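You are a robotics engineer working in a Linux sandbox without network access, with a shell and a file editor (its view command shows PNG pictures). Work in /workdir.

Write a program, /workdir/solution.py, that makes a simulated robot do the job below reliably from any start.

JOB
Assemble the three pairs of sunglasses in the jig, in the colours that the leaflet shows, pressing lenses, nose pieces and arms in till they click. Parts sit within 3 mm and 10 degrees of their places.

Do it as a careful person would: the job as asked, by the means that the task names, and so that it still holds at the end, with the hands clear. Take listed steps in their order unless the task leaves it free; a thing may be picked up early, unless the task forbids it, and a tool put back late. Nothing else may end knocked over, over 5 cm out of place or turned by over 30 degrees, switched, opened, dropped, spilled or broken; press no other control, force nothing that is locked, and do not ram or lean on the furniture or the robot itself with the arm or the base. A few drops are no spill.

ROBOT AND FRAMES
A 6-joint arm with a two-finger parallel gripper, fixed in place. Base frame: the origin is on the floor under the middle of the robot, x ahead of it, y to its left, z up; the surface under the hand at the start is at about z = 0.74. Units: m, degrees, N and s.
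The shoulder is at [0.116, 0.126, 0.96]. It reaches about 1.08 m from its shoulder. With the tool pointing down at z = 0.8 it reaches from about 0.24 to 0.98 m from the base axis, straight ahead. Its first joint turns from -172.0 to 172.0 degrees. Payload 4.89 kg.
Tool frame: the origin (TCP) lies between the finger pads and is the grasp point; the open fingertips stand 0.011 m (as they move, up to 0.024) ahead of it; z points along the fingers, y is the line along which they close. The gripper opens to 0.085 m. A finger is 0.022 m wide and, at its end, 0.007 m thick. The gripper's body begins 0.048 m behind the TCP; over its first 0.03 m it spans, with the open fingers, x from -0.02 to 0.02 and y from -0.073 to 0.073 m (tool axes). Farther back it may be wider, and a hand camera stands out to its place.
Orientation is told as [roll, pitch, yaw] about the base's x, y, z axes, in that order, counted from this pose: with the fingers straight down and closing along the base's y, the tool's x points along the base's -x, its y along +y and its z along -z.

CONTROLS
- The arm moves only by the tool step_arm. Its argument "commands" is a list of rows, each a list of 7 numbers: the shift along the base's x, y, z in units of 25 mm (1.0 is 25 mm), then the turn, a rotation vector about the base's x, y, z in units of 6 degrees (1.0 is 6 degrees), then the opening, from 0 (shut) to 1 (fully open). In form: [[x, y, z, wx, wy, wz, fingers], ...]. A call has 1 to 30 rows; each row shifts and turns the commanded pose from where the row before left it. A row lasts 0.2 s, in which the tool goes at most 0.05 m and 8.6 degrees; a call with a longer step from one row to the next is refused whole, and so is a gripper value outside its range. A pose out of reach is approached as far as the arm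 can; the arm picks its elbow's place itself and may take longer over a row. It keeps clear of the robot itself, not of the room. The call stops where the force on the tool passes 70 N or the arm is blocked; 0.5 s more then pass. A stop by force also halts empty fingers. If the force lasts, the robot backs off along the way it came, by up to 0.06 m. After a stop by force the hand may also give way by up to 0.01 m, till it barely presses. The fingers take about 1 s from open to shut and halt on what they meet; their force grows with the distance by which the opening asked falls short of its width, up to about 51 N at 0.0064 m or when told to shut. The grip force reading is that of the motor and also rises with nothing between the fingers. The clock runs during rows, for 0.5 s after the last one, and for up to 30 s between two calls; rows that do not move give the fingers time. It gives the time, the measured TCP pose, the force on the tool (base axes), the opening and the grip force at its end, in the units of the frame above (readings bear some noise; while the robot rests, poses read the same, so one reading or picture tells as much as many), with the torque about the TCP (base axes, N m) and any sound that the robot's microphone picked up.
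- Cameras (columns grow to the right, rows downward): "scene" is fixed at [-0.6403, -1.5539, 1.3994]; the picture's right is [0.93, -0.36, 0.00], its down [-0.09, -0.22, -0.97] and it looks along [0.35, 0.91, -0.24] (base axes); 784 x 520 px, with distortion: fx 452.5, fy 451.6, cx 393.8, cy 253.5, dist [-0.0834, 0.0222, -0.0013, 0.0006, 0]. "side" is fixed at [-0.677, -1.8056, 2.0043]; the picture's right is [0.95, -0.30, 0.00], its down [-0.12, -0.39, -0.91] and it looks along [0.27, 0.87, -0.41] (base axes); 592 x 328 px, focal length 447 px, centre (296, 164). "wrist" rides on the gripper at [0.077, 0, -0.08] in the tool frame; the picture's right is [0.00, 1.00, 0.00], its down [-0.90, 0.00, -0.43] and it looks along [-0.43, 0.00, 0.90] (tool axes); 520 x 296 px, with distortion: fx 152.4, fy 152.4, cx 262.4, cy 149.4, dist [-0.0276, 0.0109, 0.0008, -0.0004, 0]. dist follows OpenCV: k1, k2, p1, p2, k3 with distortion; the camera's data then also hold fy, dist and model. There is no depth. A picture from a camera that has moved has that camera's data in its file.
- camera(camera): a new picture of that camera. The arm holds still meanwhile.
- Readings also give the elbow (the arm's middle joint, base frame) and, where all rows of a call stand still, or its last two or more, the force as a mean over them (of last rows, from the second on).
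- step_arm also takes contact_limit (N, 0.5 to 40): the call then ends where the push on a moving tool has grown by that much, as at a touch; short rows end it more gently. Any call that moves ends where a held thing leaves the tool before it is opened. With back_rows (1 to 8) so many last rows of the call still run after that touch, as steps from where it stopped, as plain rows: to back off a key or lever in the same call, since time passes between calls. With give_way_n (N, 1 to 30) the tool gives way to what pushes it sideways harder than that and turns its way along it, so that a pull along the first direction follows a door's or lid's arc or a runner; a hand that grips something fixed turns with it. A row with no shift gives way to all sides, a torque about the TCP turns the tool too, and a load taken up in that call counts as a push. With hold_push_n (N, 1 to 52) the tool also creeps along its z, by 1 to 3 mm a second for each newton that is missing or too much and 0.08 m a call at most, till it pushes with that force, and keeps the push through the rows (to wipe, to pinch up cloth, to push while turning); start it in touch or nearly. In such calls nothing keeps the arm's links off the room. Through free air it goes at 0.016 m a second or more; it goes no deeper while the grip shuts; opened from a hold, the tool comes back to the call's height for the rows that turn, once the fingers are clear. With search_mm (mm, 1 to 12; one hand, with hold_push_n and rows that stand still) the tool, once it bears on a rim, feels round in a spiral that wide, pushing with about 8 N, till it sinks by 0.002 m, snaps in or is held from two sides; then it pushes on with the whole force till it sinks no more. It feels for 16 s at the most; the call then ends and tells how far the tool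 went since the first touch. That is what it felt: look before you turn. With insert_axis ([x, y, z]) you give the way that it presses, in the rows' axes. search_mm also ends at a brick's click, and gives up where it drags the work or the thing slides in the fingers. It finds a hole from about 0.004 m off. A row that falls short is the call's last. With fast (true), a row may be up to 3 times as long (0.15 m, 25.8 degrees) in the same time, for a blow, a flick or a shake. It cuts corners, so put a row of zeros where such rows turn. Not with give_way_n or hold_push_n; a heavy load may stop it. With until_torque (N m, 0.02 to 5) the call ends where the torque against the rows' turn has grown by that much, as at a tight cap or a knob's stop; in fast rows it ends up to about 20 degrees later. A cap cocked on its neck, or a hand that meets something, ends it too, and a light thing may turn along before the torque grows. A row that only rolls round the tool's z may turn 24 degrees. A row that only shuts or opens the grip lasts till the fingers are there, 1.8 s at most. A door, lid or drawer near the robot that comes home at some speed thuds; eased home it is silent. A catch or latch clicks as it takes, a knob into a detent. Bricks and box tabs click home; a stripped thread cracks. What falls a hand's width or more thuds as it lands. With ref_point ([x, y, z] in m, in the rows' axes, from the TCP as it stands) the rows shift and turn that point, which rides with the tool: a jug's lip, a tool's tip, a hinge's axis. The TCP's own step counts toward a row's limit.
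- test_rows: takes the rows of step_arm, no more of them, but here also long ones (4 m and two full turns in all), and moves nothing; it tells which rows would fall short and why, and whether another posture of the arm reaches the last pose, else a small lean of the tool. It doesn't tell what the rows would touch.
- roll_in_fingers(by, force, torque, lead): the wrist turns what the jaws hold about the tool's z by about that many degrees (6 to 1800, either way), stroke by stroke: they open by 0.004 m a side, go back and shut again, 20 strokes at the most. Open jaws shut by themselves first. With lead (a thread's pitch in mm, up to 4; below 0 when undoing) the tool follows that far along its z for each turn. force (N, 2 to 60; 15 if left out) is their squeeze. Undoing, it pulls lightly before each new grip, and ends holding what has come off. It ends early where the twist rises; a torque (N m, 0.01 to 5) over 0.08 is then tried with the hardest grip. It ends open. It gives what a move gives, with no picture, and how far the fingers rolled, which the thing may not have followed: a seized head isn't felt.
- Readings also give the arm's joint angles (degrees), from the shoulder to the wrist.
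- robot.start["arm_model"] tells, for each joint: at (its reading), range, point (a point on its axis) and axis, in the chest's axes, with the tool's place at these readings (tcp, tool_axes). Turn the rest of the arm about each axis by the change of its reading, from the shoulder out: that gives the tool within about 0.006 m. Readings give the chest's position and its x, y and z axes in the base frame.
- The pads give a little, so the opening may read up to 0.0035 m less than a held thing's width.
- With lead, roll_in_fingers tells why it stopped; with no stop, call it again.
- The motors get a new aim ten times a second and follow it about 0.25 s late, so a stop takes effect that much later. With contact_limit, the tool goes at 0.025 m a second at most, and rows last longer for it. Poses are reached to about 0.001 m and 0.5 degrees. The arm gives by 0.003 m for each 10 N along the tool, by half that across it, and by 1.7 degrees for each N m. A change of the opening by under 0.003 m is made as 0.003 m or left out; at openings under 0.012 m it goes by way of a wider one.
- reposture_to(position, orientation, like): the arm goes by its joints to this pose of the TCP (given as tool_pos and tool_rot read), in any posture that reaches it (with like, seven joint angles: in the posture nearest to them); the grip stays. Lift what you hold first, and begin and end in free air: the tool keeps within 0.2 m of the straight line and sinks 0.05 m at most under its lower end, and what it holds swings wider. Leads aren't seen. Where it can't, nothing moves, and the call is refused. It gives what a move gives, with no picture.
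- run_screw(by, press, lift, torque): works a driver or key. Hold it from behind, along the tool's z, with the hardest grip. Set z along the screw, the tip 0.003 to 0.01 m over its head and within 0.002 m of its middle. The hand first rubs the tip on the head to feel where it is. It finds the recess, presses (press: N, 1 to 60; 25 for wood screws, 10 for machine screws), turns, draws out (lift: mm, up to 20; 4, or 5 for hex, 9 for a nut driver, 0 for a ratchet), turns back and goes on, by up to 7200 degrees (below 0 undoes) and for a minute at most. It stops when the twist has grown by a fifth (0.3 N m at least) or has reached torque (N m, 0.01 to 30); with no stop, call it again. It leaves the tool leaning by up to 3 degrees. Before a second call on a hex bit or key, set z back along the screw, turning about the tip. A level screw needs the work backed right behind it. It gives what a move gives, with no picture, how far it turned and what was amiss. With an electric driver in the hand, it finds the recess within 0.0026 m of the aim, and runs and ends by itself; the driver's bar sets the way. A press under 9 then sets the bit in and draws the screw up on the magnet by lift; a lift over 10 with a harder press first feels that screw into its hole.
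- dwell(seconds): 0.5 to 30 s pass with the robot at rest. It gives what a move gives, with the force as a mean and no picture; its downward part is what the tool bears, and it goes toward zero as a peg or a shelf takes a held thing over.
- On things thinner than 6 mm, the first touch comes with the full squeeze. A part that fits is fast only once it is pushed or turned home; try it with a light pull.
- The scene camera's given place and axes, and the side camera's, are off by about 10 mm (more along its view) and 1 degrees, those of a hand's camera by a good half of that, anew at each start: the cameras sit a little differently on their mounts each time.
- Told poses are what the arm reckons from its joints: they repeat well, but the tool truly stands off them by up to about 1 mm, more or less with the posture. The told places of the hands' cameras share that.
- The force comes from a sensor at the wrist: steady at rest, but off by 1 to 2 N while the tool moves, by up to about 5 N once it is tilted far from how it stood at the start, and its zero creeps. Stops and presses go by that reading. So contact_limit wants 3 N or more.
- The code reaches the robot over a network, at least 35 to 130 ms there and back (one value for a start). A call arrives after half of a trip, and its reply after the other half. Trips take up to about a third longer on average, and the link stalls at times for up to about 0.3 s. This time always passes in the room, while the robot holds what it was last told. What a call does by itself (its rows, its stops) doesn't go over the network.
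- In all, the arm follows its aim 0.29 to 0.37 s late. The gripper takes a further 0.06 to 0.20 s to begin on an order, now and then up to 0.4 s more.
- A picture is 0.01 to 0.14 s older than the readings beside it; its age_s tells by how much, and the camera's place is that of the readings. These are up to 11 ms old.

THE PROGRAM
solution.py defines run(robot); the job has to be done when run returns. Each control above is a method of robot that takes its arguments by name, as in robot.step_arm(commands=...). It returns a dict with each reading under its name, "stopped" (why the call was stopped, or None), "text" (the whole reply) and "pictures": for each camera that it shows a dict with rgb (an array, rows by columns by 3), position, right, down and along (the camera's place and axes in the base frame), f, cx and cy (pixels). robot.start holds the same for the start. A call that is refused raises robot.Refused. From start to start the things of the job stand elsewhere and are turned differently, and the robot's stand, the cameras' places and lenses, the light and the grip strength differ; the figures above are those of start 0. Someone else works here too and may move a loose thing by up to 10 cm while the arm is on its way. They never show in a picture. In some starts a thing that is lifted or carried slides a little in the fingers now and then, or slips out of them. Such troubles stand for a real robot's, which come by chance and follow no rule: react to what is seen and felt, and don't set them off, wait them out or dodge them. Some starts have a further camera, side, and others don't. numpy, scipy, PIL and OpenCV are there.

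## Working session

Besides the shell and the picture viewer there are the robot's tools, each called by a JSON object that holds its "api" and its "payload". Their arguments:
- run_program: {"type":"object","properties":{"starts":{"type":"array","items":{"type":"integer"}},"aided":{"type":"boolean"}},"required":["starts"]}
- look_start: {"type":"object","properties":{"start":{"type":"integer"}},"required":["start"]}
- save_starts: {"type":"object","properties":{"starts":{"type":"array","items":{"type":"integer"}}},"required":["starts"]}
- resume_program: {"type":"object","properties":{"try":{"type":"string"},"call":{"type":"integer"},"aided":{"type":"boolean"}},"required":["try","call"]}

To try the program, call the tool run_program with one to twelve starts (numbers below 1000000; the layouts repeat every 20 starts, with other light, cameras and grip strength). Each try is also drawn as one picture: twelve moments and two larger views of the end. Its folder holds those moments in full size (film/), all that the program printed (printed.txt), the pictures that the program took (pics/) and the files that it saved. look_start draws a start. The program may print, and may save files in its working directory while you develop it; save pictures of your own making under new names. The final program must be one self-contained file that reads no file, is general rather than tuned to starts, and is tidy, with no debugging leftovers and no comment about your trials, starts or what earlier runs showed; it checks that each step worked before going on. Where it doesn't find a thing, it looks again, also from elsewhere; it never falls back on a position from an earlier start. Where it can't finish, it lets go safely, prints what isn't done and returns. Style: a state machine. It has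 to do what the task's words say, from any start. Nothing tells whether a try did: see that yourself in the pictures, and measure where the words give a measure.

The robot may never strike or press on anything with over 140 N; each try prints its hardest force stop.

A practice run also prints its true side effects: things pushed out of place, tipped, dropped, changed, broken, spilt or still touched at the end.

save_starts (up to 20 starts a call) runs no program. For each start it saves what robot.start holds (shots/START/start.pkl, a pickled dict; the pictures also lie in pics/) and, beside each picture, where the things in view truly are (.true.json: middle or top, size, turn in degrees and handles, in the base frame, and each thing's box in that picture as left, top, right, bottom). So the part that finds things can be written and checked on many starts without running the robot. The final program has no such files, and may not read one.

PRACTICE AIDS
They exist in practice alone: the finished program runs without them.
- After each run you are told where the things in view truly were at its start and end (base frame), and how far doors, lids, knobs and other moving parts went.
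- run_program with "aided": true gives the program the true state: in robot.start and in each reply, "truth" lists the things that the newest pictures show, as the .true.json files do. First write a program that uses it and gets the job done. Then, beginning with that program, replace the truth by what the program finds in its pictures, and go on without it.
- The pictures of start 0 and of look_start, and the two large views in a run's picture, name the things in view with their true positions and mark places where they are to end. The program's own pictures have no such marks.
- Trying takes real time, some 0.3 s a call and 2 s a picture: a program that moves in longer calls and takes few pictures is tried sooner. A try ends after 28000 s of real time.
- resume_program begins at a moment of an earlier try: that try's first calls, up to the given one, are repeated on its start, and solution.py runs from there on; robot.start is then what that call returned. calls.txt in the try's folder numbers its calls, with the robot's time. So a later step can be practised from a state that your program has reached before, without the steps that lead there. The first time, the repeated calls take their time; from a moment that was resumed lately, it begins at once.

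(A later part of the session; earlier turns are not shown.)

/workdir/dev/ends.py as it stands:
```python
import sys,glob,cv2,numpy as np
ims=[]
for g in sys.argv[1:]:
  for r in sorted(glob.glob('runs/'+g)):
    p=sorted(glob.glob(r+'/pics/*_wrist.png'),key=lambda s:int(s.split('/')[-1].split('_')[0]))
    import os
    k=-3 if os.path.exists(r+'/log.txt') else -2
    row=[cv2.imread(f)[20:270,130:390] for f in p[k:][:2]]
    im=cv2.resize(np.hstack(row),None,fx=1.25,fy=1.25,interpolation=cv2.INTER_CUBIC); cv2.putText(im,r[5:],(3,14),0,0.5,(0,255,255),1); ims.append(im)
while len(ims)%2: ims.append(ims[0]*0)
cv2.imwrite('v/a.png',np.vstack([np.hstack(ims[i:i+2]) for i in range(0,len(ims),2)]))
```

View /workdir/v/a.png

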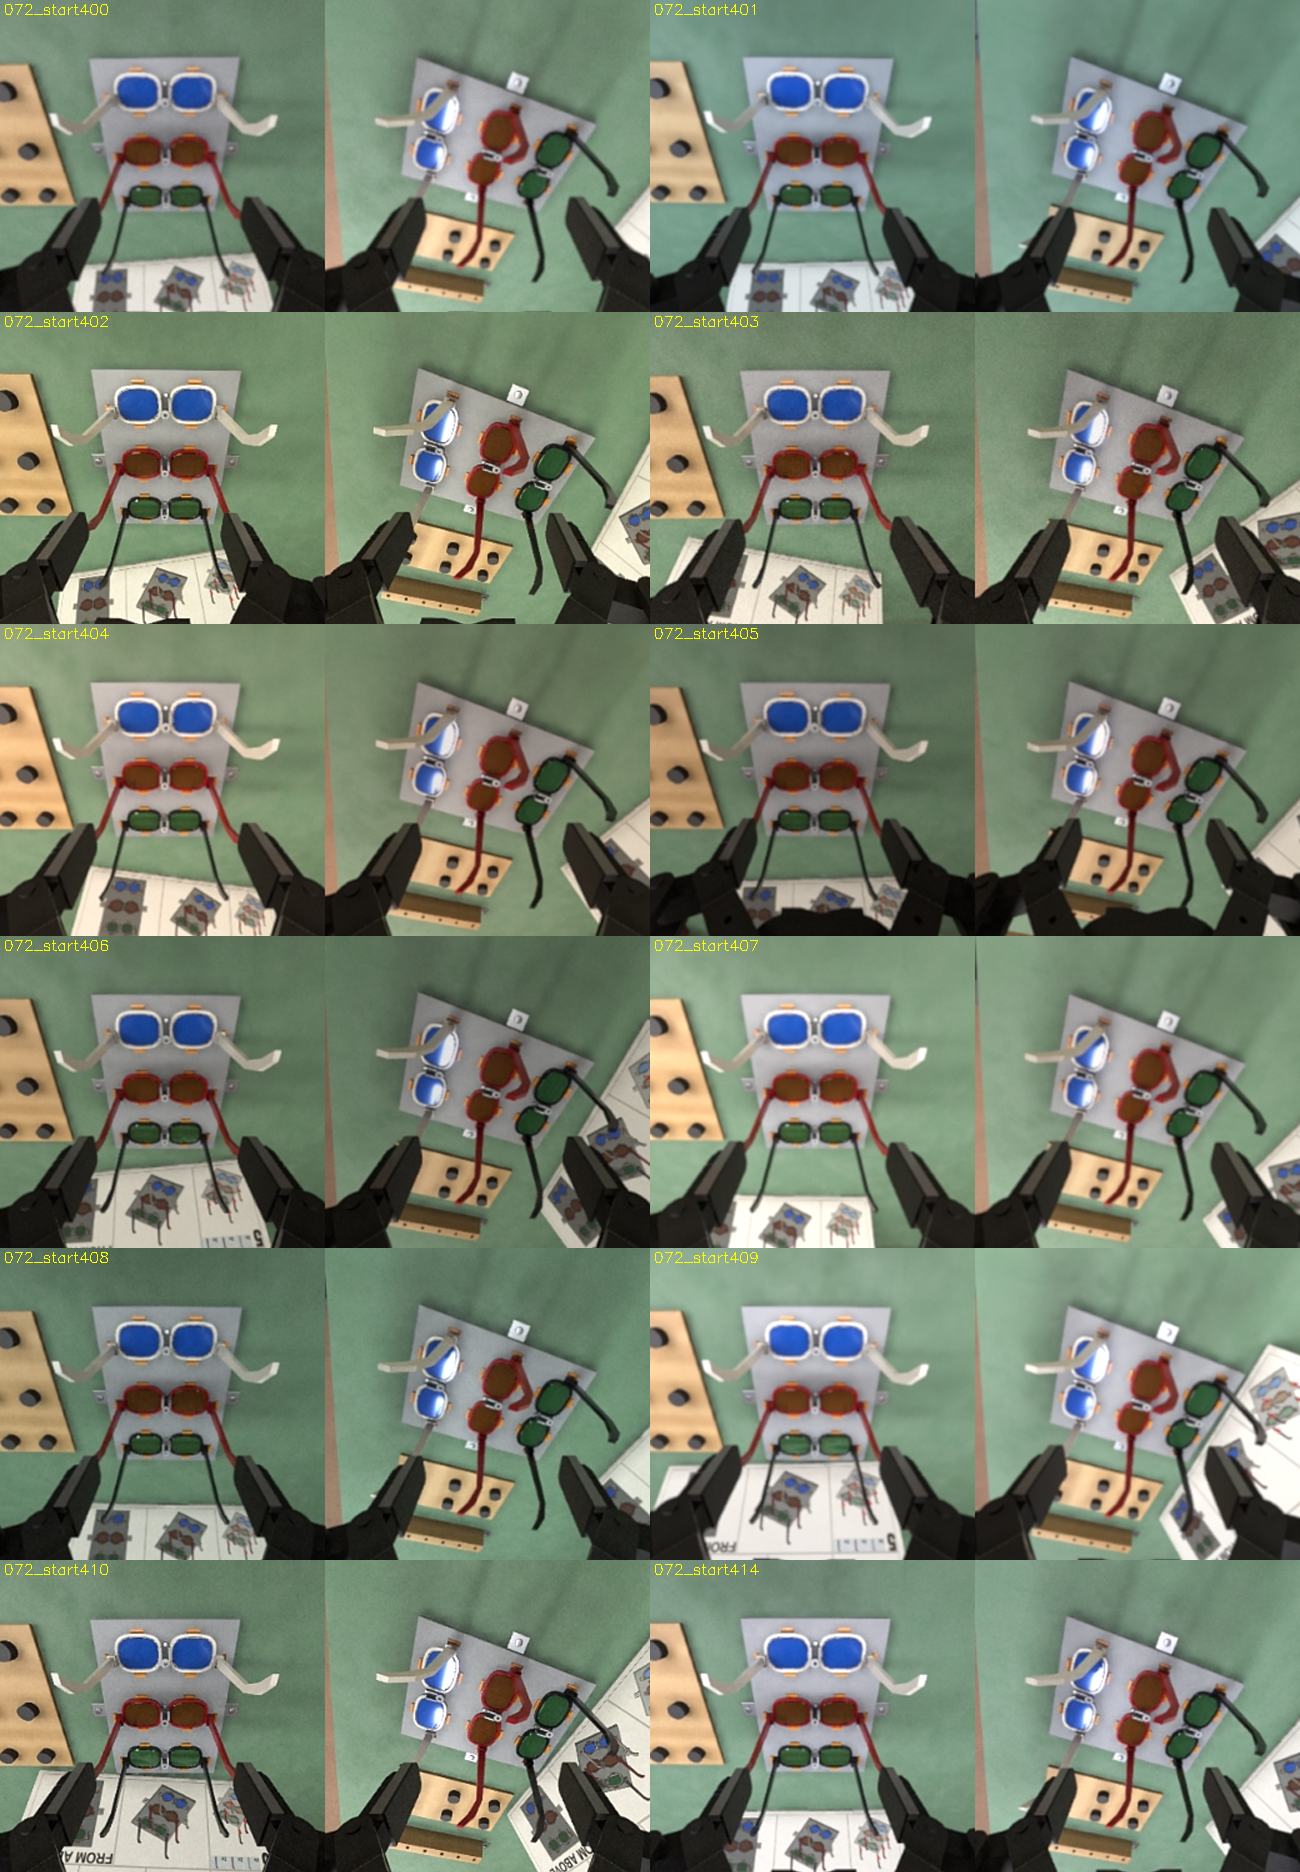

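{"api": "run_program", "payload": {"starts": [411,412,413,415,416,417,418,419,20526,133047,604321,888894]}}

```text
start 411: the program ran to its end; ended at 1344 s after 893 calls; force stops 0; side effects: none; picture: runs/073_start411/film.png
truly, at the start (base frame, m): black frame middle [0.563, 0.101, 0.747], turned 165.0 degrees; red frame middle [0.552, 0.269, 0.747], turned -53.0 degrees; white frame middle [0.737, -0.027, 0.747], turned -161.0 degrees; green lens middle [0.515, -0.373, 0.763], turned -90.0 degrees; green lens middle [0.6, -0.437, 0.763], turned -90.0 degrees; brown lens middle [0.511, -0.444, 0.763], turned -93.0 degrees; brown lens middle [0.68, -0.362, 0.763], turned -84.0 degrees; blue lens middle [0.619, -0.361, 0.758], turned -85.0 degrees; blue lens middle [0.678, -0.445, 0.763], turned -91.0 degrees; nose piece middle [0.492, 0.021, 0.745], turned 149.0 degrees; nose piece middle [0.422, -0.099, 0.745], turned 65.0 degrees; nose piece middle [0.857, 0.045, 0.745], turned -52.0 degrees; black arm middle [0.66, -0.561, 0.814], turned 0.0 degrees; black arm middle [0.54, -0.561, 0.814], turned 0.0 degrees; red arm middle [0.5, -0.561, 0.814], turned 0.0 degrees; red arm middle [0.62, -0.561, 0.814], turned 0.0 degrees
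truly, at the end (base frame, m): black frame middle [0.69, -0.17, 0.757], turned -90.0 degrees; red frame middle [0.605, -0.171, 0.757], turned -89.0 degrees; white frame middle [0.52, -0.17, 0.757], turned -91.0 degrees; green lens middle [0.69, -0.136, 0.754], turned -90.0 degrees; green lens middle [0.69, -0.204, 0.754], turned -92.0 degrees; brown lens middle [0.605, -0.137, 0.754], turned -89.0 degrees; brown lens middle [0.605, -0.205, 0.754], turned -92.0 degrees; blue lens middle [0.519, -0.204, 0.754], turned -91.0 degrees; blue lens middle [0.521, -0.136, 0.754], turned -93.0 degrees; nose piece middle [0.608, -0.171, 0.76], turned -89.0 degrees; nose piece middle [0.693, -0.17, 0.76], turned -89.0 degrees; nose piece middle [0.523, -0.17, 0.76], turned -90.0 degrees; black arm middle [0.691, -0.237, 0.823], turned -89.0 degrees; black arm middle [0.69, -0.104, 0.823], turned -89.0 degrees; red arm middle [0.604, -0.104, 0.823], turned -89.0 degrees; red arm middle [0.606, -0.237, 0.823], turned -89.0 degrees
All three pairs are assembled.

start 412: the program ran to its end; ended at 1646 s after 1028 calls; force stops 0; side effects: none; picture: runs/073_start412/film.png
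truly, at the start (base frame, m): black frame middle [0.744, 0.279, 0.747], turned 94.0 degrees; red frame middle [0.613, 0.208, 0.747], turned -54.0 degrees; white frame middle [0.905, 0.173, 0.747], turned -161.0 degrees; green lens middle [0.61, -0.317, 0.763], turned -93.0 degrees; green lens middle [0.7, -0.387, 0.763], turned -90.0 degrees; brown lens middle [0.617, -0.394, 0.763], turned -94.0 degrees; brown lens middle [0.785, -0.322, 0.763], turned -90.0 degrees; blue lens middle [0.7, -0.322, 0.763], turned -90.0 degrees; blue lens middle [0.778, -0.399, 0.763], turned -86.0 degrees; nose piece middle [0.619, 0.018, 0.745], turned -92.0 degrees; nose piece middle [0.721, 0.025, 0.745], turned -152.0 degrees; black arm middle [0.76, -0.511, 0.814], turned 0.0 degrees; black arm middle [0.64, -0.511, 0.814], turned 0.0 degrees; red arm middle [0.6, -0.511, 0.814], turned 0.0 degrees; red arm middle [0.72, -0.511, 0.814], turned 0.0 degrees; white arm middle [0.68, -0.511, 0.814], turned 0.0 degrees
truly, at the end (base frame, m): black frame middle [0.79, -0.121, 0.757], turned -90.0 degrees; red frame middle [0.705, -0.121, 0.757], turned -89.0 degrees; white frame middle [0.619, -0.121, 0.757], turned -90.0 degrees; green lens middle [0.79, -0.087, 0.754], turned -90.0 degrees; green lens middle [0.79, -0.155, 0.754], turned -89.0 degrees; brown lens middle [0.704, -0.087, 0.754], turned -91.0 degrees; brown lens middle [0.705, -0.155, 0.754], turned -90.0 degrees; blue lens middle [0.619, -0.087, 0.754], turned -91.0 degrees; blue lens middle [0.619, -0.155, 0.754], turned -90.0 degrees; nose piece middle [0.622, -0.121, 0.76], turned -90.0 degrees; nose piece middle [0.793, -0.121, 0.76], turned -90.0 degrees; nose piece middle [0.708, -0.121, 0.76], turned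 -89.0 degrees; black arm middle [0.79, -0.187, 0.823], turned -90.0 degrees; black arm middle [0.79, -0.054, 0.823], turned -89.0 degrees; red arm middle [0.704, -0.054, 0.823], turned -89.0 degrees; red arm middle [0.706, -0.188, 0.823], turned -89.0 degrees
red frame of pair 2: a move was stopped: stopped in row 2: the held thing left the tool; the commanded pose is now the measured one
red arm of pair 2: a move was stopped: stopped in row 6: the held thing left the tool; the commanded pose is now the measured one
All three pairs are assembled.

start 413: the program ran to its end; ended at 1438 s after 921 calls; force stops 0; side effects: none; picture: runs/073_start413/film.png
truly, at the start (base frame, m): black frame middle [0.559, 0.198, 0.747], turned -172.0 degrees; red frame middle [0.519, -0.016, 0.747], turned 58.0 degrees; white frame middle [0.801, 0.153, 0.747], turned -20.0 degrees; green lens middle [0.565, -0.323, 0.763], turned -90.0 degrees; green lens middle [0.651, -0.394, 0.763], turned -92.0 degrees; brown lens middle [0.555, -0.397, 0.763], turned -87.0 degrees; brown lens middle [0.735, -0.322, 0.763], turned -90.0 degrees; blue lens middle [0.65, -0.322, 0.763], turned -90.0 degrees; blue lens middle [0.734, -0.401, 0.763], turned -90.0 degrees; nose piece middle [0.8, 0.297, 0.745], turned -92.0 degrees; nose piece middle [0.564, 0.353, 0.745], turned -101.0 degrees; nose piece middle [0.63, 0.293, 0.745], turned 157.0 degrees; black arm middle [0.71, -0.511, 0.814], turned 0.0 degrees; black arm middle [0.59, -0.511, 0.814], turned 0.0 degrees; red arm middle [0.55, -0.511, 0.814], turned 0.0 degrees; red arm middle [0.67, -0.511, 0.814], turned 0.0 degrees
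truly, at the end (base frame, m): black frame middle [0.74, -0.12, 0.757], turned -90.0 degrees; red frame middle [0.654, -0.12, 0.757], turned -90.0 degrees; white frame middle [0.57, -0.12, 0.757], turned -91.0 degrees; green lens middle [0.74, -0.154, 0.754], turned -92.0 degrees; green lens middle [0.739, -0.086, 0.754], turned -89.0 degrees; brown lens middle [0.655, -0.154, 0.754], turned -88.0 degrees; brown lens middle [0.654, -0.086, 0.754], turned -90.0 degrees; blue lens middle [0.571, -0.086, 0.754], turned -91.0 degrees; blue lens middle [0.569, -0.154, 0.754], turned -90.0 degrees; nose piece middle [0.742, -0.12, 0.76], turned -89.0 degrees; nose piece middle [0.573, -0.12, 0.76], turned -91.0 degrees; nose piece middle [0.657, -0.12, 0.76], turned -89.0 degrees; black arm middle [0.74, -0.187, 0.823], turned -89.0 degrees; black arm middle [0.739, -0.053, 0.823], turned -89.0 degrees; red arm middle [0.654, -0.053, 0.823], turned -89.0 degrees; red arm middle [0.655, -0.187, 0.823], turned -89.0 degrees
white frame of pair 1: the fingers missed it
All three pairs are assembled.

start 415: the program ran to its end; ended at 2006 s after 1173 calls; force stops 1, the hardest at 70 N; side effects: none; picture: runs/073_start415/film.png
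truly, at the start (base frame, m): black frame middle [0.596, 0.123, 0.747], turned 178.0 degrees; red frame middle [0.642, 0.503, 0.747], turned -135.0 degrees; white frame middle [0.793, 0.223, 0.747], turned -109.0 degrees; green lens middle [0.515, -0.222, 0.763], turned -90.0 degrees; green lens middle [0.576, -0.297, 0.757], turned -90.0 degrees; brown lens middle [0.515, -0.296, 0.763], turned -80.0 degrees; brown lens middle [0.685, -0.222, 0.763], turned -90.0 degrees; blue lens middle [0.596, -0.219, 0.763], turned -96.0 degrees; blue lens middle [0.685, -0.287, 0.763], turned -90.0 degrees; nose piece middle [0.549, 0.271, 0.745], turned -28.0 degrees; nose piece middle [0.62, 0.321, 0.745], turned 114.0 degrees; nose piece middle [0.414, 0.174, 0.745], turned -158.0 degrees; black arm middle [0.66, -0.411, 0.814], turned 0.0 degrees; black arm middle [0.54, -0.411, 0.814], turned 0.0 degrees; red arm middle [0.5, -0.411, 0.814], turned 0.0 degrees; red arm middle [0.62, -0.411, 0.814], turned 0.0 degrees
truly, at the end (base frame, m): black frame middle [0.689, -0.021, 0.757], turned -90.0 degrees; red frame middle [0.605, -0.021, 0.757], turned -90.0 degrees; white frame middle [0.519, -0.02, 0.757], turned -90.0 degrees; green lens middle [0.689, 0.013, 0.754], turned -91.0 degrees; green lens middle [0.689, -0.055, 0.754], turned -88.0 degrees; brown lens middle [0.605, 0.013, 0.754], turned -89.0 degrees; brown lens middle [0.605, -0.055, 0.754], turned -91.0 degrees; blue lens middle [0.519, 0.014, 0.754], turned -90.0 degrees; blue lens middle [0.519, -0.054, 0.754], turned -89.0 degrees; nose piece middle [0.692, -0.021, 0.76], turned -89.0 degrees; nose piece middle [0.608, -0.021, 0.76], turned -90.0 degrees; nose piece middle [0.522, -0.02, 0.76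], turned -89.0 degrees; black arm middle [0.689, -0.088, 0.823], turned -90.0 degrees; black arm middle [0.689, 0.046, 0.823], turned -90.0 degrees; red arm middle [0.605, 0.046, 0.823], turned -89.0 degrees; red arm middle [0.605, -0.088, 0.823], turned -89.0 degrees
white frame of pair 1: a move was stopped: stopped in row 2: the held thing left the tool; the commanded pose is now the measured one
white arm of pair 1: a move was stopped: stopped in row 7: the held thing left the tool; the commanded pose is now the measured one
white arm of pair 1: there is no room to grip it
white arm of pair 1: there is no room to grip it
white arm of pair 1: there is no room to grip it
white arm of pair 1: there is no room to grip it
white arm of pair 1: there is no room to grip it
white arm of pair 1: there is no room to grip it
white arm of pair 1: there is no room to grip it
white arm of pair 1: there is no room to grip it
white arm of pair 1: there is no room to grip it
white arm of pair 1: there is no room to grip it
white arm of pair 1: there is no room to grip it
white arm of pair 1: there is no room to grip it
All three pairs are assembled.

start 416: the program ran to its end; ended at 1427 s after 949 calls; force stops 0; side effects: none; picture: runs/073_start416/film.png
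truly, at the start (base frame, m): black frame middle [0.71, 0.105, 0.747], turned 92.0 degrees; red frame middle [0.629, 0.104, 0.747], turned -83.0 degrees; white frame middle [0.8, 0.279, 0.747], turned -131.0 degrees; green lens middle [0.615, -0.323, 0.763], turned -90.0 degrees; green lens middle [0.707, -0.395, 0.763], turned -77.0 degrees; brown lens middle [0.619, -0.398, 0.763], turned -90.0 degrees; brown lens middle [0.787, -0.319, 0.763], turned -95.0 degrees; blue lens middle [0.702, -0.312, 0.763], turned -97.0 degrees; blue lens middle [0.785, -0.391, 0.763], turned -94.0 degrees; nose piece middle [0.529, 0.103, 0.745], turned -63.0 degrees; nose piece middle [0.504, 0.178, 0.745], turned -31.0 degrees; nose piece middle [0.546, -0.1, 0.745], turned -117.0 degrees; black arm middle [0.76, -0.511, 0.814], turned 0.0 degrees; black arm middle [0.64, -0.511, 0.814], turned 0.0 degrees; red arm middle [0.6, -0.511, 0.814], turned 0.0 degrees; red arm middle [0.72, -0.511, 0.814], turned 0.0 degrees
truly, at the end (base frame, m): black frame middle [0.79, -0.121, 0.757], turned -89.0 degrees; red frame middle [0.705, -0.121, 0.757], turned -89.0 degrees; white frame middle [0.62, -0.121, 0.757], turned -90.0 degrees; green lens middle [0.79, -0.155, 0.754], turned -88.0 degrees; green lens middle [0.789, -0.087, 0.754], turned -89.0 degrees; brown lens middle [0.705, -0.155, 0.754], turned -88.0 degrees; brown lens middle [0.705, -0.087, 0.754], turned -89.0 degrees; blue lens middle [0.62, -0.155, 0.754], turned -89.0 degrees; blue lens middle [0.62, -0.087, 0.754], turned -90.0 degrees; nose piece middle [0.708, -0.121, 0.76], turned -89.0 degrees; nose piece middle [0.793, -0.121, 0.76], turned -89.0 degrees; nose piece middle [0.623, -0.121, 0.76],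 turned -89.0 degrees; black arm middle [0.791, -0.188, 0.823], turned -89.0 degrees; black arm middle [0.789, -0.054, 0.823], turned -89.0 degrees; red arm middle [0.704, -0.054, 0.823], turned -90.0 degrees; red arm middle [0.706, -0.188, 0.823], turned -89.0 degrees
red arm of pair 2: a move was stopped: stopped in row 14: the held thing left the tool; the commanded pose is now the measured one
All three pairs are assembled.

start 417: the program ran to its end; ended at 1414 s after 912 calls; force stops 1, the hardest at 70 N; side effects: none; picture: runs/073_start417/film.png
truly, at the start (base frame, m): black frame middle [0.793, 0.077, 0.747], turned -40.0 degrees; red frame middle [0.612, 0.28, 0.747], turned -31.0 degrees; white frame middle [0.872, -0.184, 0.747], turned 77.0 degrees; green lens middle [0.61, -0.365, 0.763], turned -87.0 degrees; green lens middle [0.691, -0.449, 0.762], turned -88.0 degrees; brown lens middle [0.616, -0.436, 0.763], turned -83.0 degrees; brown lens middle [0.787, -0.369, 0.763], turned -90.0 degrees; blue lens middle [0.693, -0.361, 0.763], turned -96.0 degrees; blue lens middle [0.78, -0.447, 0.763], turned -83.0 degrees; nose piece middle [0.687, 0.038, 0.745], turned -10.0 degrees; nose piece middle [0.637, -0.006, 0.745], turned 75.0 degrees; nose piece middle [0.662, 0.121, 0.745], turned -21.0 degrees; black arm middle [0.76, -0.561, 0.814], turned 0.0 degrees; black arm middle [0.64, -0.561, 0.814], turned 0.0 degrees; red arm middle [0.6, -0.561, 0.814], turned 0.0 degrees; red arm middle [0.72, -0.561, 0.814], turned 0.0 degrees
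truly, at the end (base frame, m): black frame middle [0.79, -0.171, 0.757], turned -90.0 degrees; red frame middle [0.705, -0.171, 0.757], turned -90.0 degrees; white frame middle [0.62, -0.171, 0.757], turned -90.0 degrees; green lens middle [0.79, -0.137, 0.754], turned -90.0 degrees; green lens middle [0.789, -0.205, 0.754], turned -90.0 degrees; brown lens middle [0.704, -0.137, 0.754], turned -92.0 degrees; brown lens middle [0.705, -0.205, 0.754], turned -89.0 degrees; blue lens middle [0.62, -0.205, 0.754], turned -90.0 degrees; blue lens middle [0.62, -0.137, 0.754], turned -87.0 degrees; nose piece middle [0.792, -0.171, 0.76], turned -90.0 degrees; nose piece middle [0.623, -0.171, 0.76], turned -91.0 degrees; nose piece middle [0.708, -0.171, 0.76], turned -89.0 degrees; black arm middle [0.789, -0.238, 0.823], turned -90.0 degrees; black arm middle [0.79, -0.104, 0.823], turned -90.0 degrees; red arm middle [0.704, -0.104, 0.823], turned -89.0 degrees; red arm middle [0.705, -0.238, 0.823], turned -89.0 degrees
white arm of pair 1: it has moved in the fingers
All three pairs are assembled.

start 418: the program ran to its end; ended at 2026 s after 1170 calls; force stops 1, the hardest at 70 N; side effects: none; picture: runs/073_start418/film.png
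truly, at the start (base frame, m): black frame middle [0.617, 0.235, 0.747], turned -77.0 degrees; red frame middle [0.474, 0.213, 0.747], turned -34.0 degrees; white frame middle [0.745, 0.114, 0.747], turned -172.0 degrees; green lens middle [0.515, -0.222, 0.763], turned -90.0 degrees; green lens middle [0.6, -0.287, 0.763], turned -90.0 degrees; brown lens middle [0.511, -0.291, 0.763], turned -85.0 degrees; brown lens middle [0.685, -0.222, 0.763], turned -90.0 degrees; blue lens middle [0.574, -0.21, 0.757], turned -97.0 degrees; blue lens middle [0.685, -0.287, 0.763], turned -90.0 degrees; nose piece middle [0.513, 0.402, 0.745], turned 42.0 degrees; nose piece middle [0.469, -0.008, 0.745], turned 4.0 degrees; nose piece middle [0.654, 0.393, 0.745], turned 72.0 degrees; black arm middle [0.66, -0.411, 0.814], turned 0.0 degrees; black arm middle [0.54, -0.411, 0.814], turned 0.0 degrees; red arm middle [0.5, -0.411, 0.814], turned 0.0 degrees; red arm middle [0.62, -0.411, 0.814], turned 0.0 degrees
truly, at the end (base frame, m): black frame middle [0.689, -0.021, 0.757], turned -90.0 degrees; red frame middle [0.605, -0.021, 0.757], turned -90.0 degrees; white frame middle [0.52, -0.02, 0.757], turned -90.0 degrees; green lens middle [0.689, 0.013, 0.754], turned -90.0 degrees; green lens middle [0.689, -0.055, 0.754], turned -90.0 degrees; brown lens middle [0.605, -0.055, 0.754], turned -88.0 degrees; brown lens middle [0.605, 0.013, 0.754], turned -90.0 degrees; blue lens middle [0.52, -0.054, 0.754], turned -88.0 degrees; blue lens middle [0.52, 0.014, 0.754], turned -90.0 degrees; nose piece middle [0.607, -0.021, 0.76], turned -89.0 degrees; nose piece middle [0.523, -0.02, 0.76], turned -91.0 degrees; nose piece middle [0.692, -0.021, 0.76], turned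 -90.0 degrees; black arm middle [0.689, -0.088, 0.823], turned -89.0 degrees; black arm middle [0.689, 0.046, 0.823], turned -89.0 degrees; red arm middle [0.605, 0.046, 0.823], turned -90.0 degrees; red arm middle [0.605, -0.088, 0.823], turned -90.0 degrees
red arm of pair 2: a move was stopped: stopped in row 7: the held thing left the tool; the commanded pose is now the measured one
red arm of pair 2: there is no room to grip it
white arm of pair 1: it slipped out of the fingers
red arm of pair 2: there is no room to grip it
red arm of pair 2: there is no room to grip it
red arm of pair 2: there is no room to grip it
red arm of pair 2: there is no room to grip it
red arm of pair 2: there is no room to grip it
All three pairs are assembled.

start 419: the program ran to its end; ended at 1782 s after 1126 calls; force stops 1, the hardest at 70 N; side effects: none; picture: runs/073_start419/film.png
truly, at the start (base frame, m): black frame middle [0.837, 0.404, 0.747], turned -74.0 degrees; red frame middle [0.622, 0.162, 0.747], turned 6.0 degrees; white frame middle [0.658, 0.09, 0.747], turned 180.0 degrees; green lens middle [0.673, -0.263, 0.763], turned -85.0 degrees; green lens middle [0.74, -0.347, 0.763], turned -81.0 degrees; brown lens middle [0.67, -0.341, 0.763], turned -96.0 degrees; brown lens middle [0.835, -0.273, 0.763], turned -90.0 degrees; blue lens middle [0.746, -0.277, 0.763], turned -85.0 degrees; blue lens middle [0.835, -0.338, 0.763], turned -90.0 degrees; nose piece middle [0.764, 0.245, 0.745], turned -117.0 degrees; nose piece middle [0.808, 0.287, 0.745], turned -167.0 degrees; black arm middle [0.81, -0.461, 0.814], turned 0.0 degrees; black arm middle [0.69, -0.461, 0.814], turned 0.0 degrees; red arm middle [0.65, -0.461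, 0.814], turned 0.0 degrees; red arm middle [0.77, -0.461, 0.814], turned 0.0 degrees; white arm middle [0.73, -0.461, 0.814], turned 0.0 degrees
truly, at the end (base frame, m): black frame middle [0.84, -0.07, 0.757], turned -91.0 degrees; red frame middle [0.754, -0.07, 0.757], turned -90.0 degrees; white frame middle [0.669, -0.07, 0.757], turned -90.0 degrees; green lens middle [0.84, -0.036, 0.754], turned -90.0 degrees; green lens middle [0.839, -0.104, 0.754], turned -91.0 degrees; brown lens middle [0.754, -0.036, 0.754], turned -90.0 degrees; brown lens middle [0.754, -0.104, 0.754], turned -89.0 degrees; blue lens middle [0.669, -0.104, 0.754], turned -93.0 degrees; blue lens middle [0.67, -0.036, 0.754], turned -88.0 degrees; nose piece middle [0.672, -0.071, 0.76], turned -87.0 degrees; nose piece middle [0.757, -0.07, 0.76], turned -87.0 degrees; nose piece middle [0.843, -0.07, 0.76], turned -90.0 degrees; black arm middle [0.839, -0.137, 0.823], turned -90.0 degrees; black arm middle [0.841, -0.003, 0.823], turned -90.0 degrees; red arm middle [0.754, -0.003, 0.823], turned -89.0 degrees; red arm middle [0.754, -0.137, 0.823], turned -89.0 degrees
white arm of pair 1: a move was stopped: stopped in row 7: the held thing left the tool; the commanded pose is now the measured one
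white arm of pair 1: a move was stopped: stopped in row 5: the held thing left the tool; the commanded pose is now the measured one
black arm of pair 3: a move was stopped: stopped in row 13: the held thing left the tool; the commanded pose is now the measured one
All three pairs are assembled.

start 20526: the program ran to its end; ended at 1533 s after 1018 calls; force stops 1, the hardest at 97 N; side effects: none; picture: runs/073_start20526/film.png
truly, at the start (base frame, m): black frame middle [0.655, 0.101, 0.747], turned -124.0 degrees; red frame middle [0.511, 0.16, 0.747], turned 112.0 degrees; white frame middle [0.719, 0.293, 0.747], turned 77.0 degrees; green lens middle [0.543, -0.314, 0.756], turned -85.0 degrees; green lens middle [0.607, -0.399, 0.763], turned -100.0 degrees; brown lens middle [0.515, -0.388, 0.763], turned -90.0 degrees; brown lens middle [0.685, -0.313, 0.763], turned -98.0 degrees; blue lens middle [0.6, -0.323, 0.763], turned -90.0 degrees; blue lens middle [0.686, -0.391, 0.763], turned -87.0 degrees; nose piece middle [0.561, 0.358, 0.745], turned 18.0 degrees; nose piece middle [0.65, 0.263, 0.745], turned -170.0 degrees; nose piece middle [0.581, 0.268, 0.745], turned 55.0 degrees; black arm middle [0.66, -0.511, 0.814], turned 0.0 degrees; black arm middle [0.54, -0.511, 0.814], turned 0.0 degrees; red arm middle [0.5, -0.511, 0.814], turned 0.0 degrees; red arm middle [0.62, -0.511, 0.814], turned 0.0 degrees
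truly, at the end (base frame, m): black frame middle [0.69, -0.12, 0.757], turned -90.0 degrees; red frame middle [0.605, -0.12, 0.757], turned -91.0 degrees; white frame middle [0.52, -0.119, 0.757], turned -91.0 degrees; green lens middle [0.69, -0.086, 0.754], turned -89.0 degrees; green lens middle [0.689, -0.154, 0.754], turned -89.0 degrees; brown lens middle [0.606, -0.086, 0.754], turned -93.0 degrees; brown lens middle [0.605, -0.154, 0.754], turned -90.0 degrees; blue lens middle [0.519, -0.153, 0.754], turned -91.0 degrees; blue lens middle [0.521, -0.085, 0.754], turned -92.0 degrees; nose piece middle [0.523, -0.12, 0.76], turned -90.0 degrees; nose piece middle [0.608, -0.12, 0.76], turned -90.0 degrees; nose piece middle [0.692, -0.12, 0.76], turned -90.0 degrees; black arm middle [0.689, -0.186, 0.823], turned -90.0 degrees; black arm middle [0.69, -0.053, 0.823], turned -89.0 degrees; red arm middle [0.606, -0.053, 0.823], turned -90.0 degrees; red arm middle [0.605, -0.187, 0.823], turned -90.0 degrees
white frame of pair 1: the fingers missed it
green lens of pair 3: the fingers missed it
nose piece of pair 1: it slipped out of the fingers
All three pairs are assembled.

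start 133047: the program ran to its end; ended at 1448 s after 882 calls; force stops 0; side effects: none; picture: runs/073_start133047/film.png
truly, at the start (base frame, m): black frame middle [0.877, -0.033, 0.747], turned -101.0 degrees; red frame middle [0.571, 0.501, 0.747], turned -176.0 degrees; white frame middle [0.834, 0.217, 0.747], turned -9.0 degrees; green lens middle [0.596, -0.21, 0.749], turned -91.0 degrees; green lens middle [0.649, -0.293, 0.763], turned -102.0 degrees; brown lens middle [0.572, -0.282, 0.763], turned -106.0 degrees; brown lens middle [0.713, -0.215, 0.758], turned -89.0 degrees; blue lens middle [0.65, -0.222, 0.763], turned -90.0 degrees; blue lens middle [0.735, -0.288, 0.763], turned -90.0 degrees; nose piece middle [0.644, 0.143, 0.745], turned 55.0 degrees; nose piece middle [0.558, 0.246, 0.745], turned -16.0 degrees; nose piece middle [0.755, 0.32, 0.745], turned 56.0 degrees; black arm middle [0.71, -0.411, 0.814], turned 0.0 degrees; black arm middle [0.59, -0.411, 0.814], turned 0.0 degrees; red arm middle [0.55, -0.411, 0.814], turned 0.0 degrees; red arm middle [0.67, -0.411, 0.814], turned 0.0 degrees
truly, at the end (base frame, m): black frame middle [0.74, -0.021, 0.757], turned -89.0 degrees; red frame middle [0.654, -0.021, 0.757], turned -90.0 degrees; white frame middle [0.569, -0.021, 0.757], turned -90.0 degrees; green lens middle [0.739, 0.013, 0.754], turned -91.0 degrees; green lens middle [0.74, -0.055, 0.754], turned -90.0 degrees; brown lens middle [0.654, 0.013, 0.754], turned -89.0 degrees; brown lens middle [0.654, -0.055, 0.754], turned -89.0 degrees; blue lens middle [0.569, 0.013, 0.754], turned -89.0 degrees; blue lens middle [0.569, -0.055, 0.754], turned -90.0 degrees; nose piece middle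 [0.743, -0.021, 0.76], turned -89.0 degrees; nose piece middle [0.572, -0.021, 0.76], turned -91.0 degrees; nose piece middle [0.657, -0.021, 0.76], turned -88.0 degrees; black arm middle [0.741, -0.088, 0.823], turned -89.0 degrees; black arm middle [0.739, 0.046, 0.823], turned -90.0 degrees; red arm middle [0.654, 0.046, 0.823], turned -90.0 degrees; red arm middle [0.654, -0.087, 0.823], turned -90.0 degrees
All three pairs are assembled.

start 604321: the program ran to its end; ended at 1376 s after 896 calls; force stops 0; side effects: none; picture: runs/073_start604321/film.png
truly, at the start (base frame, m): black frame middle [0.696, 0.134, 0.747], turned -93.0 degrees; red frame middle [0.588, 0.257, 0.747], turned 52.0 degrees; white frame middle [0.924, 0.1, 0.747], turned 21.0 degrees; green lens middle [0.665, -0.273, 0.763], turned -90.0 degrees; green lens middle [0.75, -0.338, 0.763], turned -90.0 degrees; brown lens middle [0.658, -0.349, 0.763], turned -89.0 degrees; brown lens middle [0.83, -0.26, 0.762], turned -91.0 degrees; blue lens middle [0.75, -0.273, 0.763], turned -90.0 degrees; blue lens middle [0.835, -0.344, 0.763], turned -96.0 degrees; nose piece middle [0.577, 0.113, 0.745], turned 56.0 degrees; nose piece middle [0.794, 0.272, 0.745], turned 122.0 degrees; black arm middle [0.81, -0.461, 0.814], turned 0.0 degrees; black arm middle [0.69, -0.461, 0.814], turned 0.0 degrees; red arm middle [0.65, -0.461, 0.814], turned 0.0 degrees; red arm middle [0.77, -0.461, 0.814], turned 0.0 degrees; white arm middle [0.73, -0.461, 0.814], turned 0.0 degrees
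truly, at the end (base frame, m): black frame middle [0.84, -0.069, 0.757], turned -90.0 degrees; red frame middle [0.755, -0.07, 0.757], turned -90.0 degrees; white frame middle [0.67, -0.071, 0.757], turned -90.0 degrees; green lens middle [0.84, -0.103, 0.754], turned -90.0 degrees; green lens middle [0.84, -0.035, 0.754], turned -91.0 degrees; brown lens middle [0.755, -0.104, 0.754], turned -87.0 degrees; brown lens middle [0.754, -0.036, 0.754], turned -90.0 degrees; blue lens middle [0.67, -0.105, 0.754], turned -89.0 degrees; blue lens middle [0.669, -0.037, 0.754], turned -89.0 degrees; nose piece middle [0.843, -0.069, 0.76], turned -90.0 degrees; nose piece middle [0.672, -0.071, 0.76], turned -90.0 degrees; nose piece middle [0.758, -0.07, 0.76], turned -89.0 degrees; black arm middle [0.84, -0.136, 0.823], turned -91.0 degrees; black arm middle [0.84, -0.002, 0.823], turned -90.0 degrees; red arm middle [0.754, -0.003, 0.823], turned -90.0 degrees; red arm middle [0.755, -0.136, 0.823], turned -91.0 degrees
All three pairs are assembled.

start 888894: the program ran to its end; ended at 1567 s after 988 calls; force stops 0; side effects: none; picture: runs/073_start888894/film.png
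truly, at the start (base frame, m): black frame middle [0.586, 0.478, 0.747], turned -155.0 degrees; red frame middle [0.828, 0.28, 0.747], turned -18.0 degrees; white frame middle [0.593, 0.146, 0.747], turned 76.0 degrees; green lens middle [0.615, -0.223, 0.763], turned -90.0 degrees; green lens middle [0.675, -0.298, 0.757], turned -89.0 degrees; brown lens middle [0.615, -0.288, 0.763], turned -90.0 degrees; brown lens middle [0.779, -0.213, 0.763], turned -87.0 degrees; blue lens middle [0.695, -0.223, 0.763], turned -80.0 degrees; blue lens middle [0.753, -0.297, 0.749], turned -86.0 degrees; nose piece middle [0.853, 0.086, 0.745], turned 29.0 degrees; nose piece middle [0.543, 0.362, 0.745], turned 107.0 degrees; nose piece middle [0.513, 0.072, 0.745], turned 82.0 degrees; black arm middle [0.76, -0.411, 0.814], turned 0.0 degrees; black arm middle [0.64, -0.411, 0.814], turned 0.0 degrees; red arm middle [0.6, -0.411, 0.814], turned 0.0 degrees; red arm middle [0.72, -0.411, 0.814], turned 0.0 degrees
truly, at the end (base frame, m): black frame middle [0.79, -0.02, 0.757], turned -91.0 degrees; red frame middle [0.705, -0.02, 0.757], turned -90.0 degrees; white frame middle [0.62, -0.021, 0.757], turned -91.0 degrees; green lens middle [0.791, 0.014, 0.754], turned -91.0 degrees; green lens middle [0.789, -0.054, 0.754], turned -90.0 degrees; brown lens middle [0.705, 0.014, 0.754], turned -89.0 degrees; brown lens middle [0.705, -0.054, 0.754], turned -90.0 degrees; blue lens middle [0.621, 0.013, 0.754], turned -91.0 degrees; blue lens middle [0.62, -0.055, 0.754], turned -90.0 degrees; nose piece middle [0.793, -0.02, 0.76], turned -90.0 degrees; nose piece middle [0.708, -0.02, 0.76], turned -88.0 degrees; nose piece middle [0.623, -0.021, 0.76], turned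 -86.0 degrees; black arm middle [0.789, -0.087, 0.823], turned -91.0 degrees; black arm middle [0.791, 0.047, 0.823], turned -91.0 degrees; red arm middle [0.705, 0.047, 0.823], turned -90.0 degrees; red arm middle [0.705, -0.087, 0.823], turned -90.0 degrees
All three pairs are assembled.
```

```bash
cd /workdir && export OMP_NUM_THREADS=1 OPENBLAS_NUM_THREADS=1 PYTHONPATH=$PYTHONPATH:dev:. && python dev/ends.py '073*'
```

```text
(no output)
```

View /workdir/v/a.png

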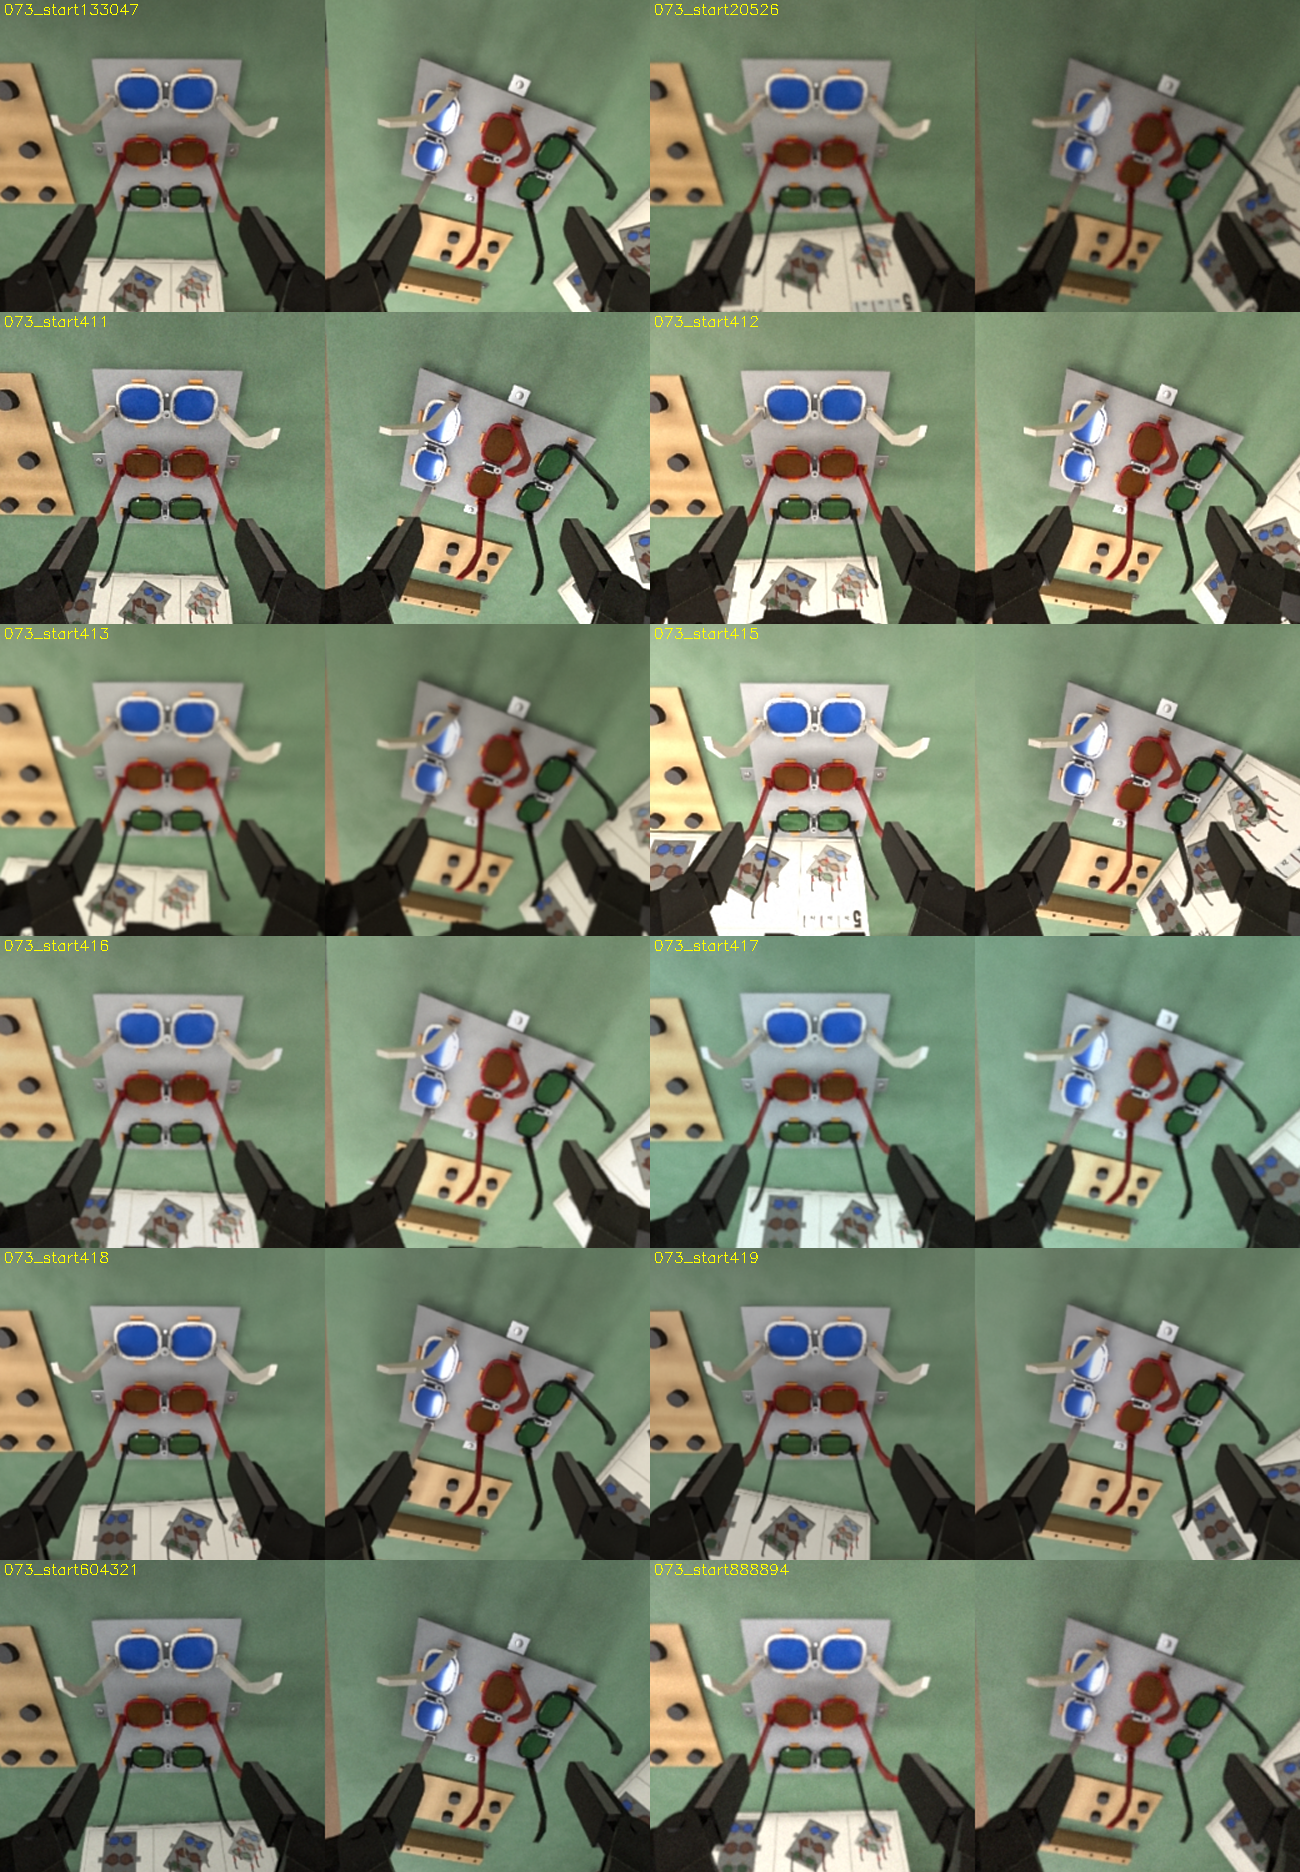

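```bash
cd /workdir && md5sum solution.py keep/clean_v4.py runs/073_start411/solution.py runs/072_start400/solution.py; sed -n 1,32p solution.py; grep -n "print(" solution.py; grep -niE "start [0-9]|trial|debug|todo|earlier run|open\(" solution.py; echo slips; grep -cE "left the tool|slipped out" runs/07[23]*/printed.txt | grep -v ":0"; echo missed; grep -c "missed it" runs/07[23]*/printed.txt | grep -v ":0"; grep -iE "stop|force" runs/073_start20526/calls.txt | head
```

```text
4dfac293be354f73a2335d054b71d165  solution.py
4dfac293be354f73a2335d054b71d165  keep/clean_v4.py
4dfac293be354f73a2335d054b71d165  runs/073_start411/solution.py
4dfac293be354f73a2335d054b71d165  runs/072_start400/solution.py
"""Assembles three pairs of sunglasses in a jig, in the colours that the leaflet shows.

Lengths are in millimetres, angles in degrees and forces in newtons. A pose is a 4 x 4 matrix
in the robot's base frame. Everything is found with the wrist camera, by fitting the outlines
of simple solids to the edges in its pictures. The state machine is the class Assembly.
"""
import contextlib
import copy
import functools
import itertools
import re
from dataclasses import dataclass, field

import cv2
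import numpy as np
from scipy import ndimage
from scipy.optimize import linprog
from scipy.spatial.distance import cdist
from scipy.spatial.transform import Rotation


class Setback(Exception):
    """A step did not work out; the state machine decides how to go on."""


class NoRoom(Setback):
    """A move was not begun, as the hand would not get through."""


# ---------------------------------------------------------------- poses

def shift(x=0.0, y=0.0, z=0.0):
1683:                print(f"{self.task or state.__name__}: {trouble}")
1792:            print(f"{task}: it is not to be found")
1851:        print(f"{task}: there is no room to grip it")
2162:                print(f"{task}: it is not in its place")
2169:        print(f"{task}: it has left its nest")
2197:            print("All three pairs are assembled.")
2199:            print("Not done:", ", ".join(undone) or "the whole job")
slips
runs/072_start406/printed.txt:4
runs/072_start407/printed.txt:2
runs/072_start409/printed.txt:1
runs/073_start20526/printed.txt:1
runs/073_start412/printed.txt:2
runs/073_start415/printed.txt:2
runs/073_start416/printed.txt:1
runs/073_start418/printed.txt:2
runs/073_start419/printed.txt:3
missed
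runs/072_start406/printed.txt:2
runs/072_start409/printed.txt:3
runs/073_start20526/printed.txt:2
runs/073_start413/printed.txt:1
```

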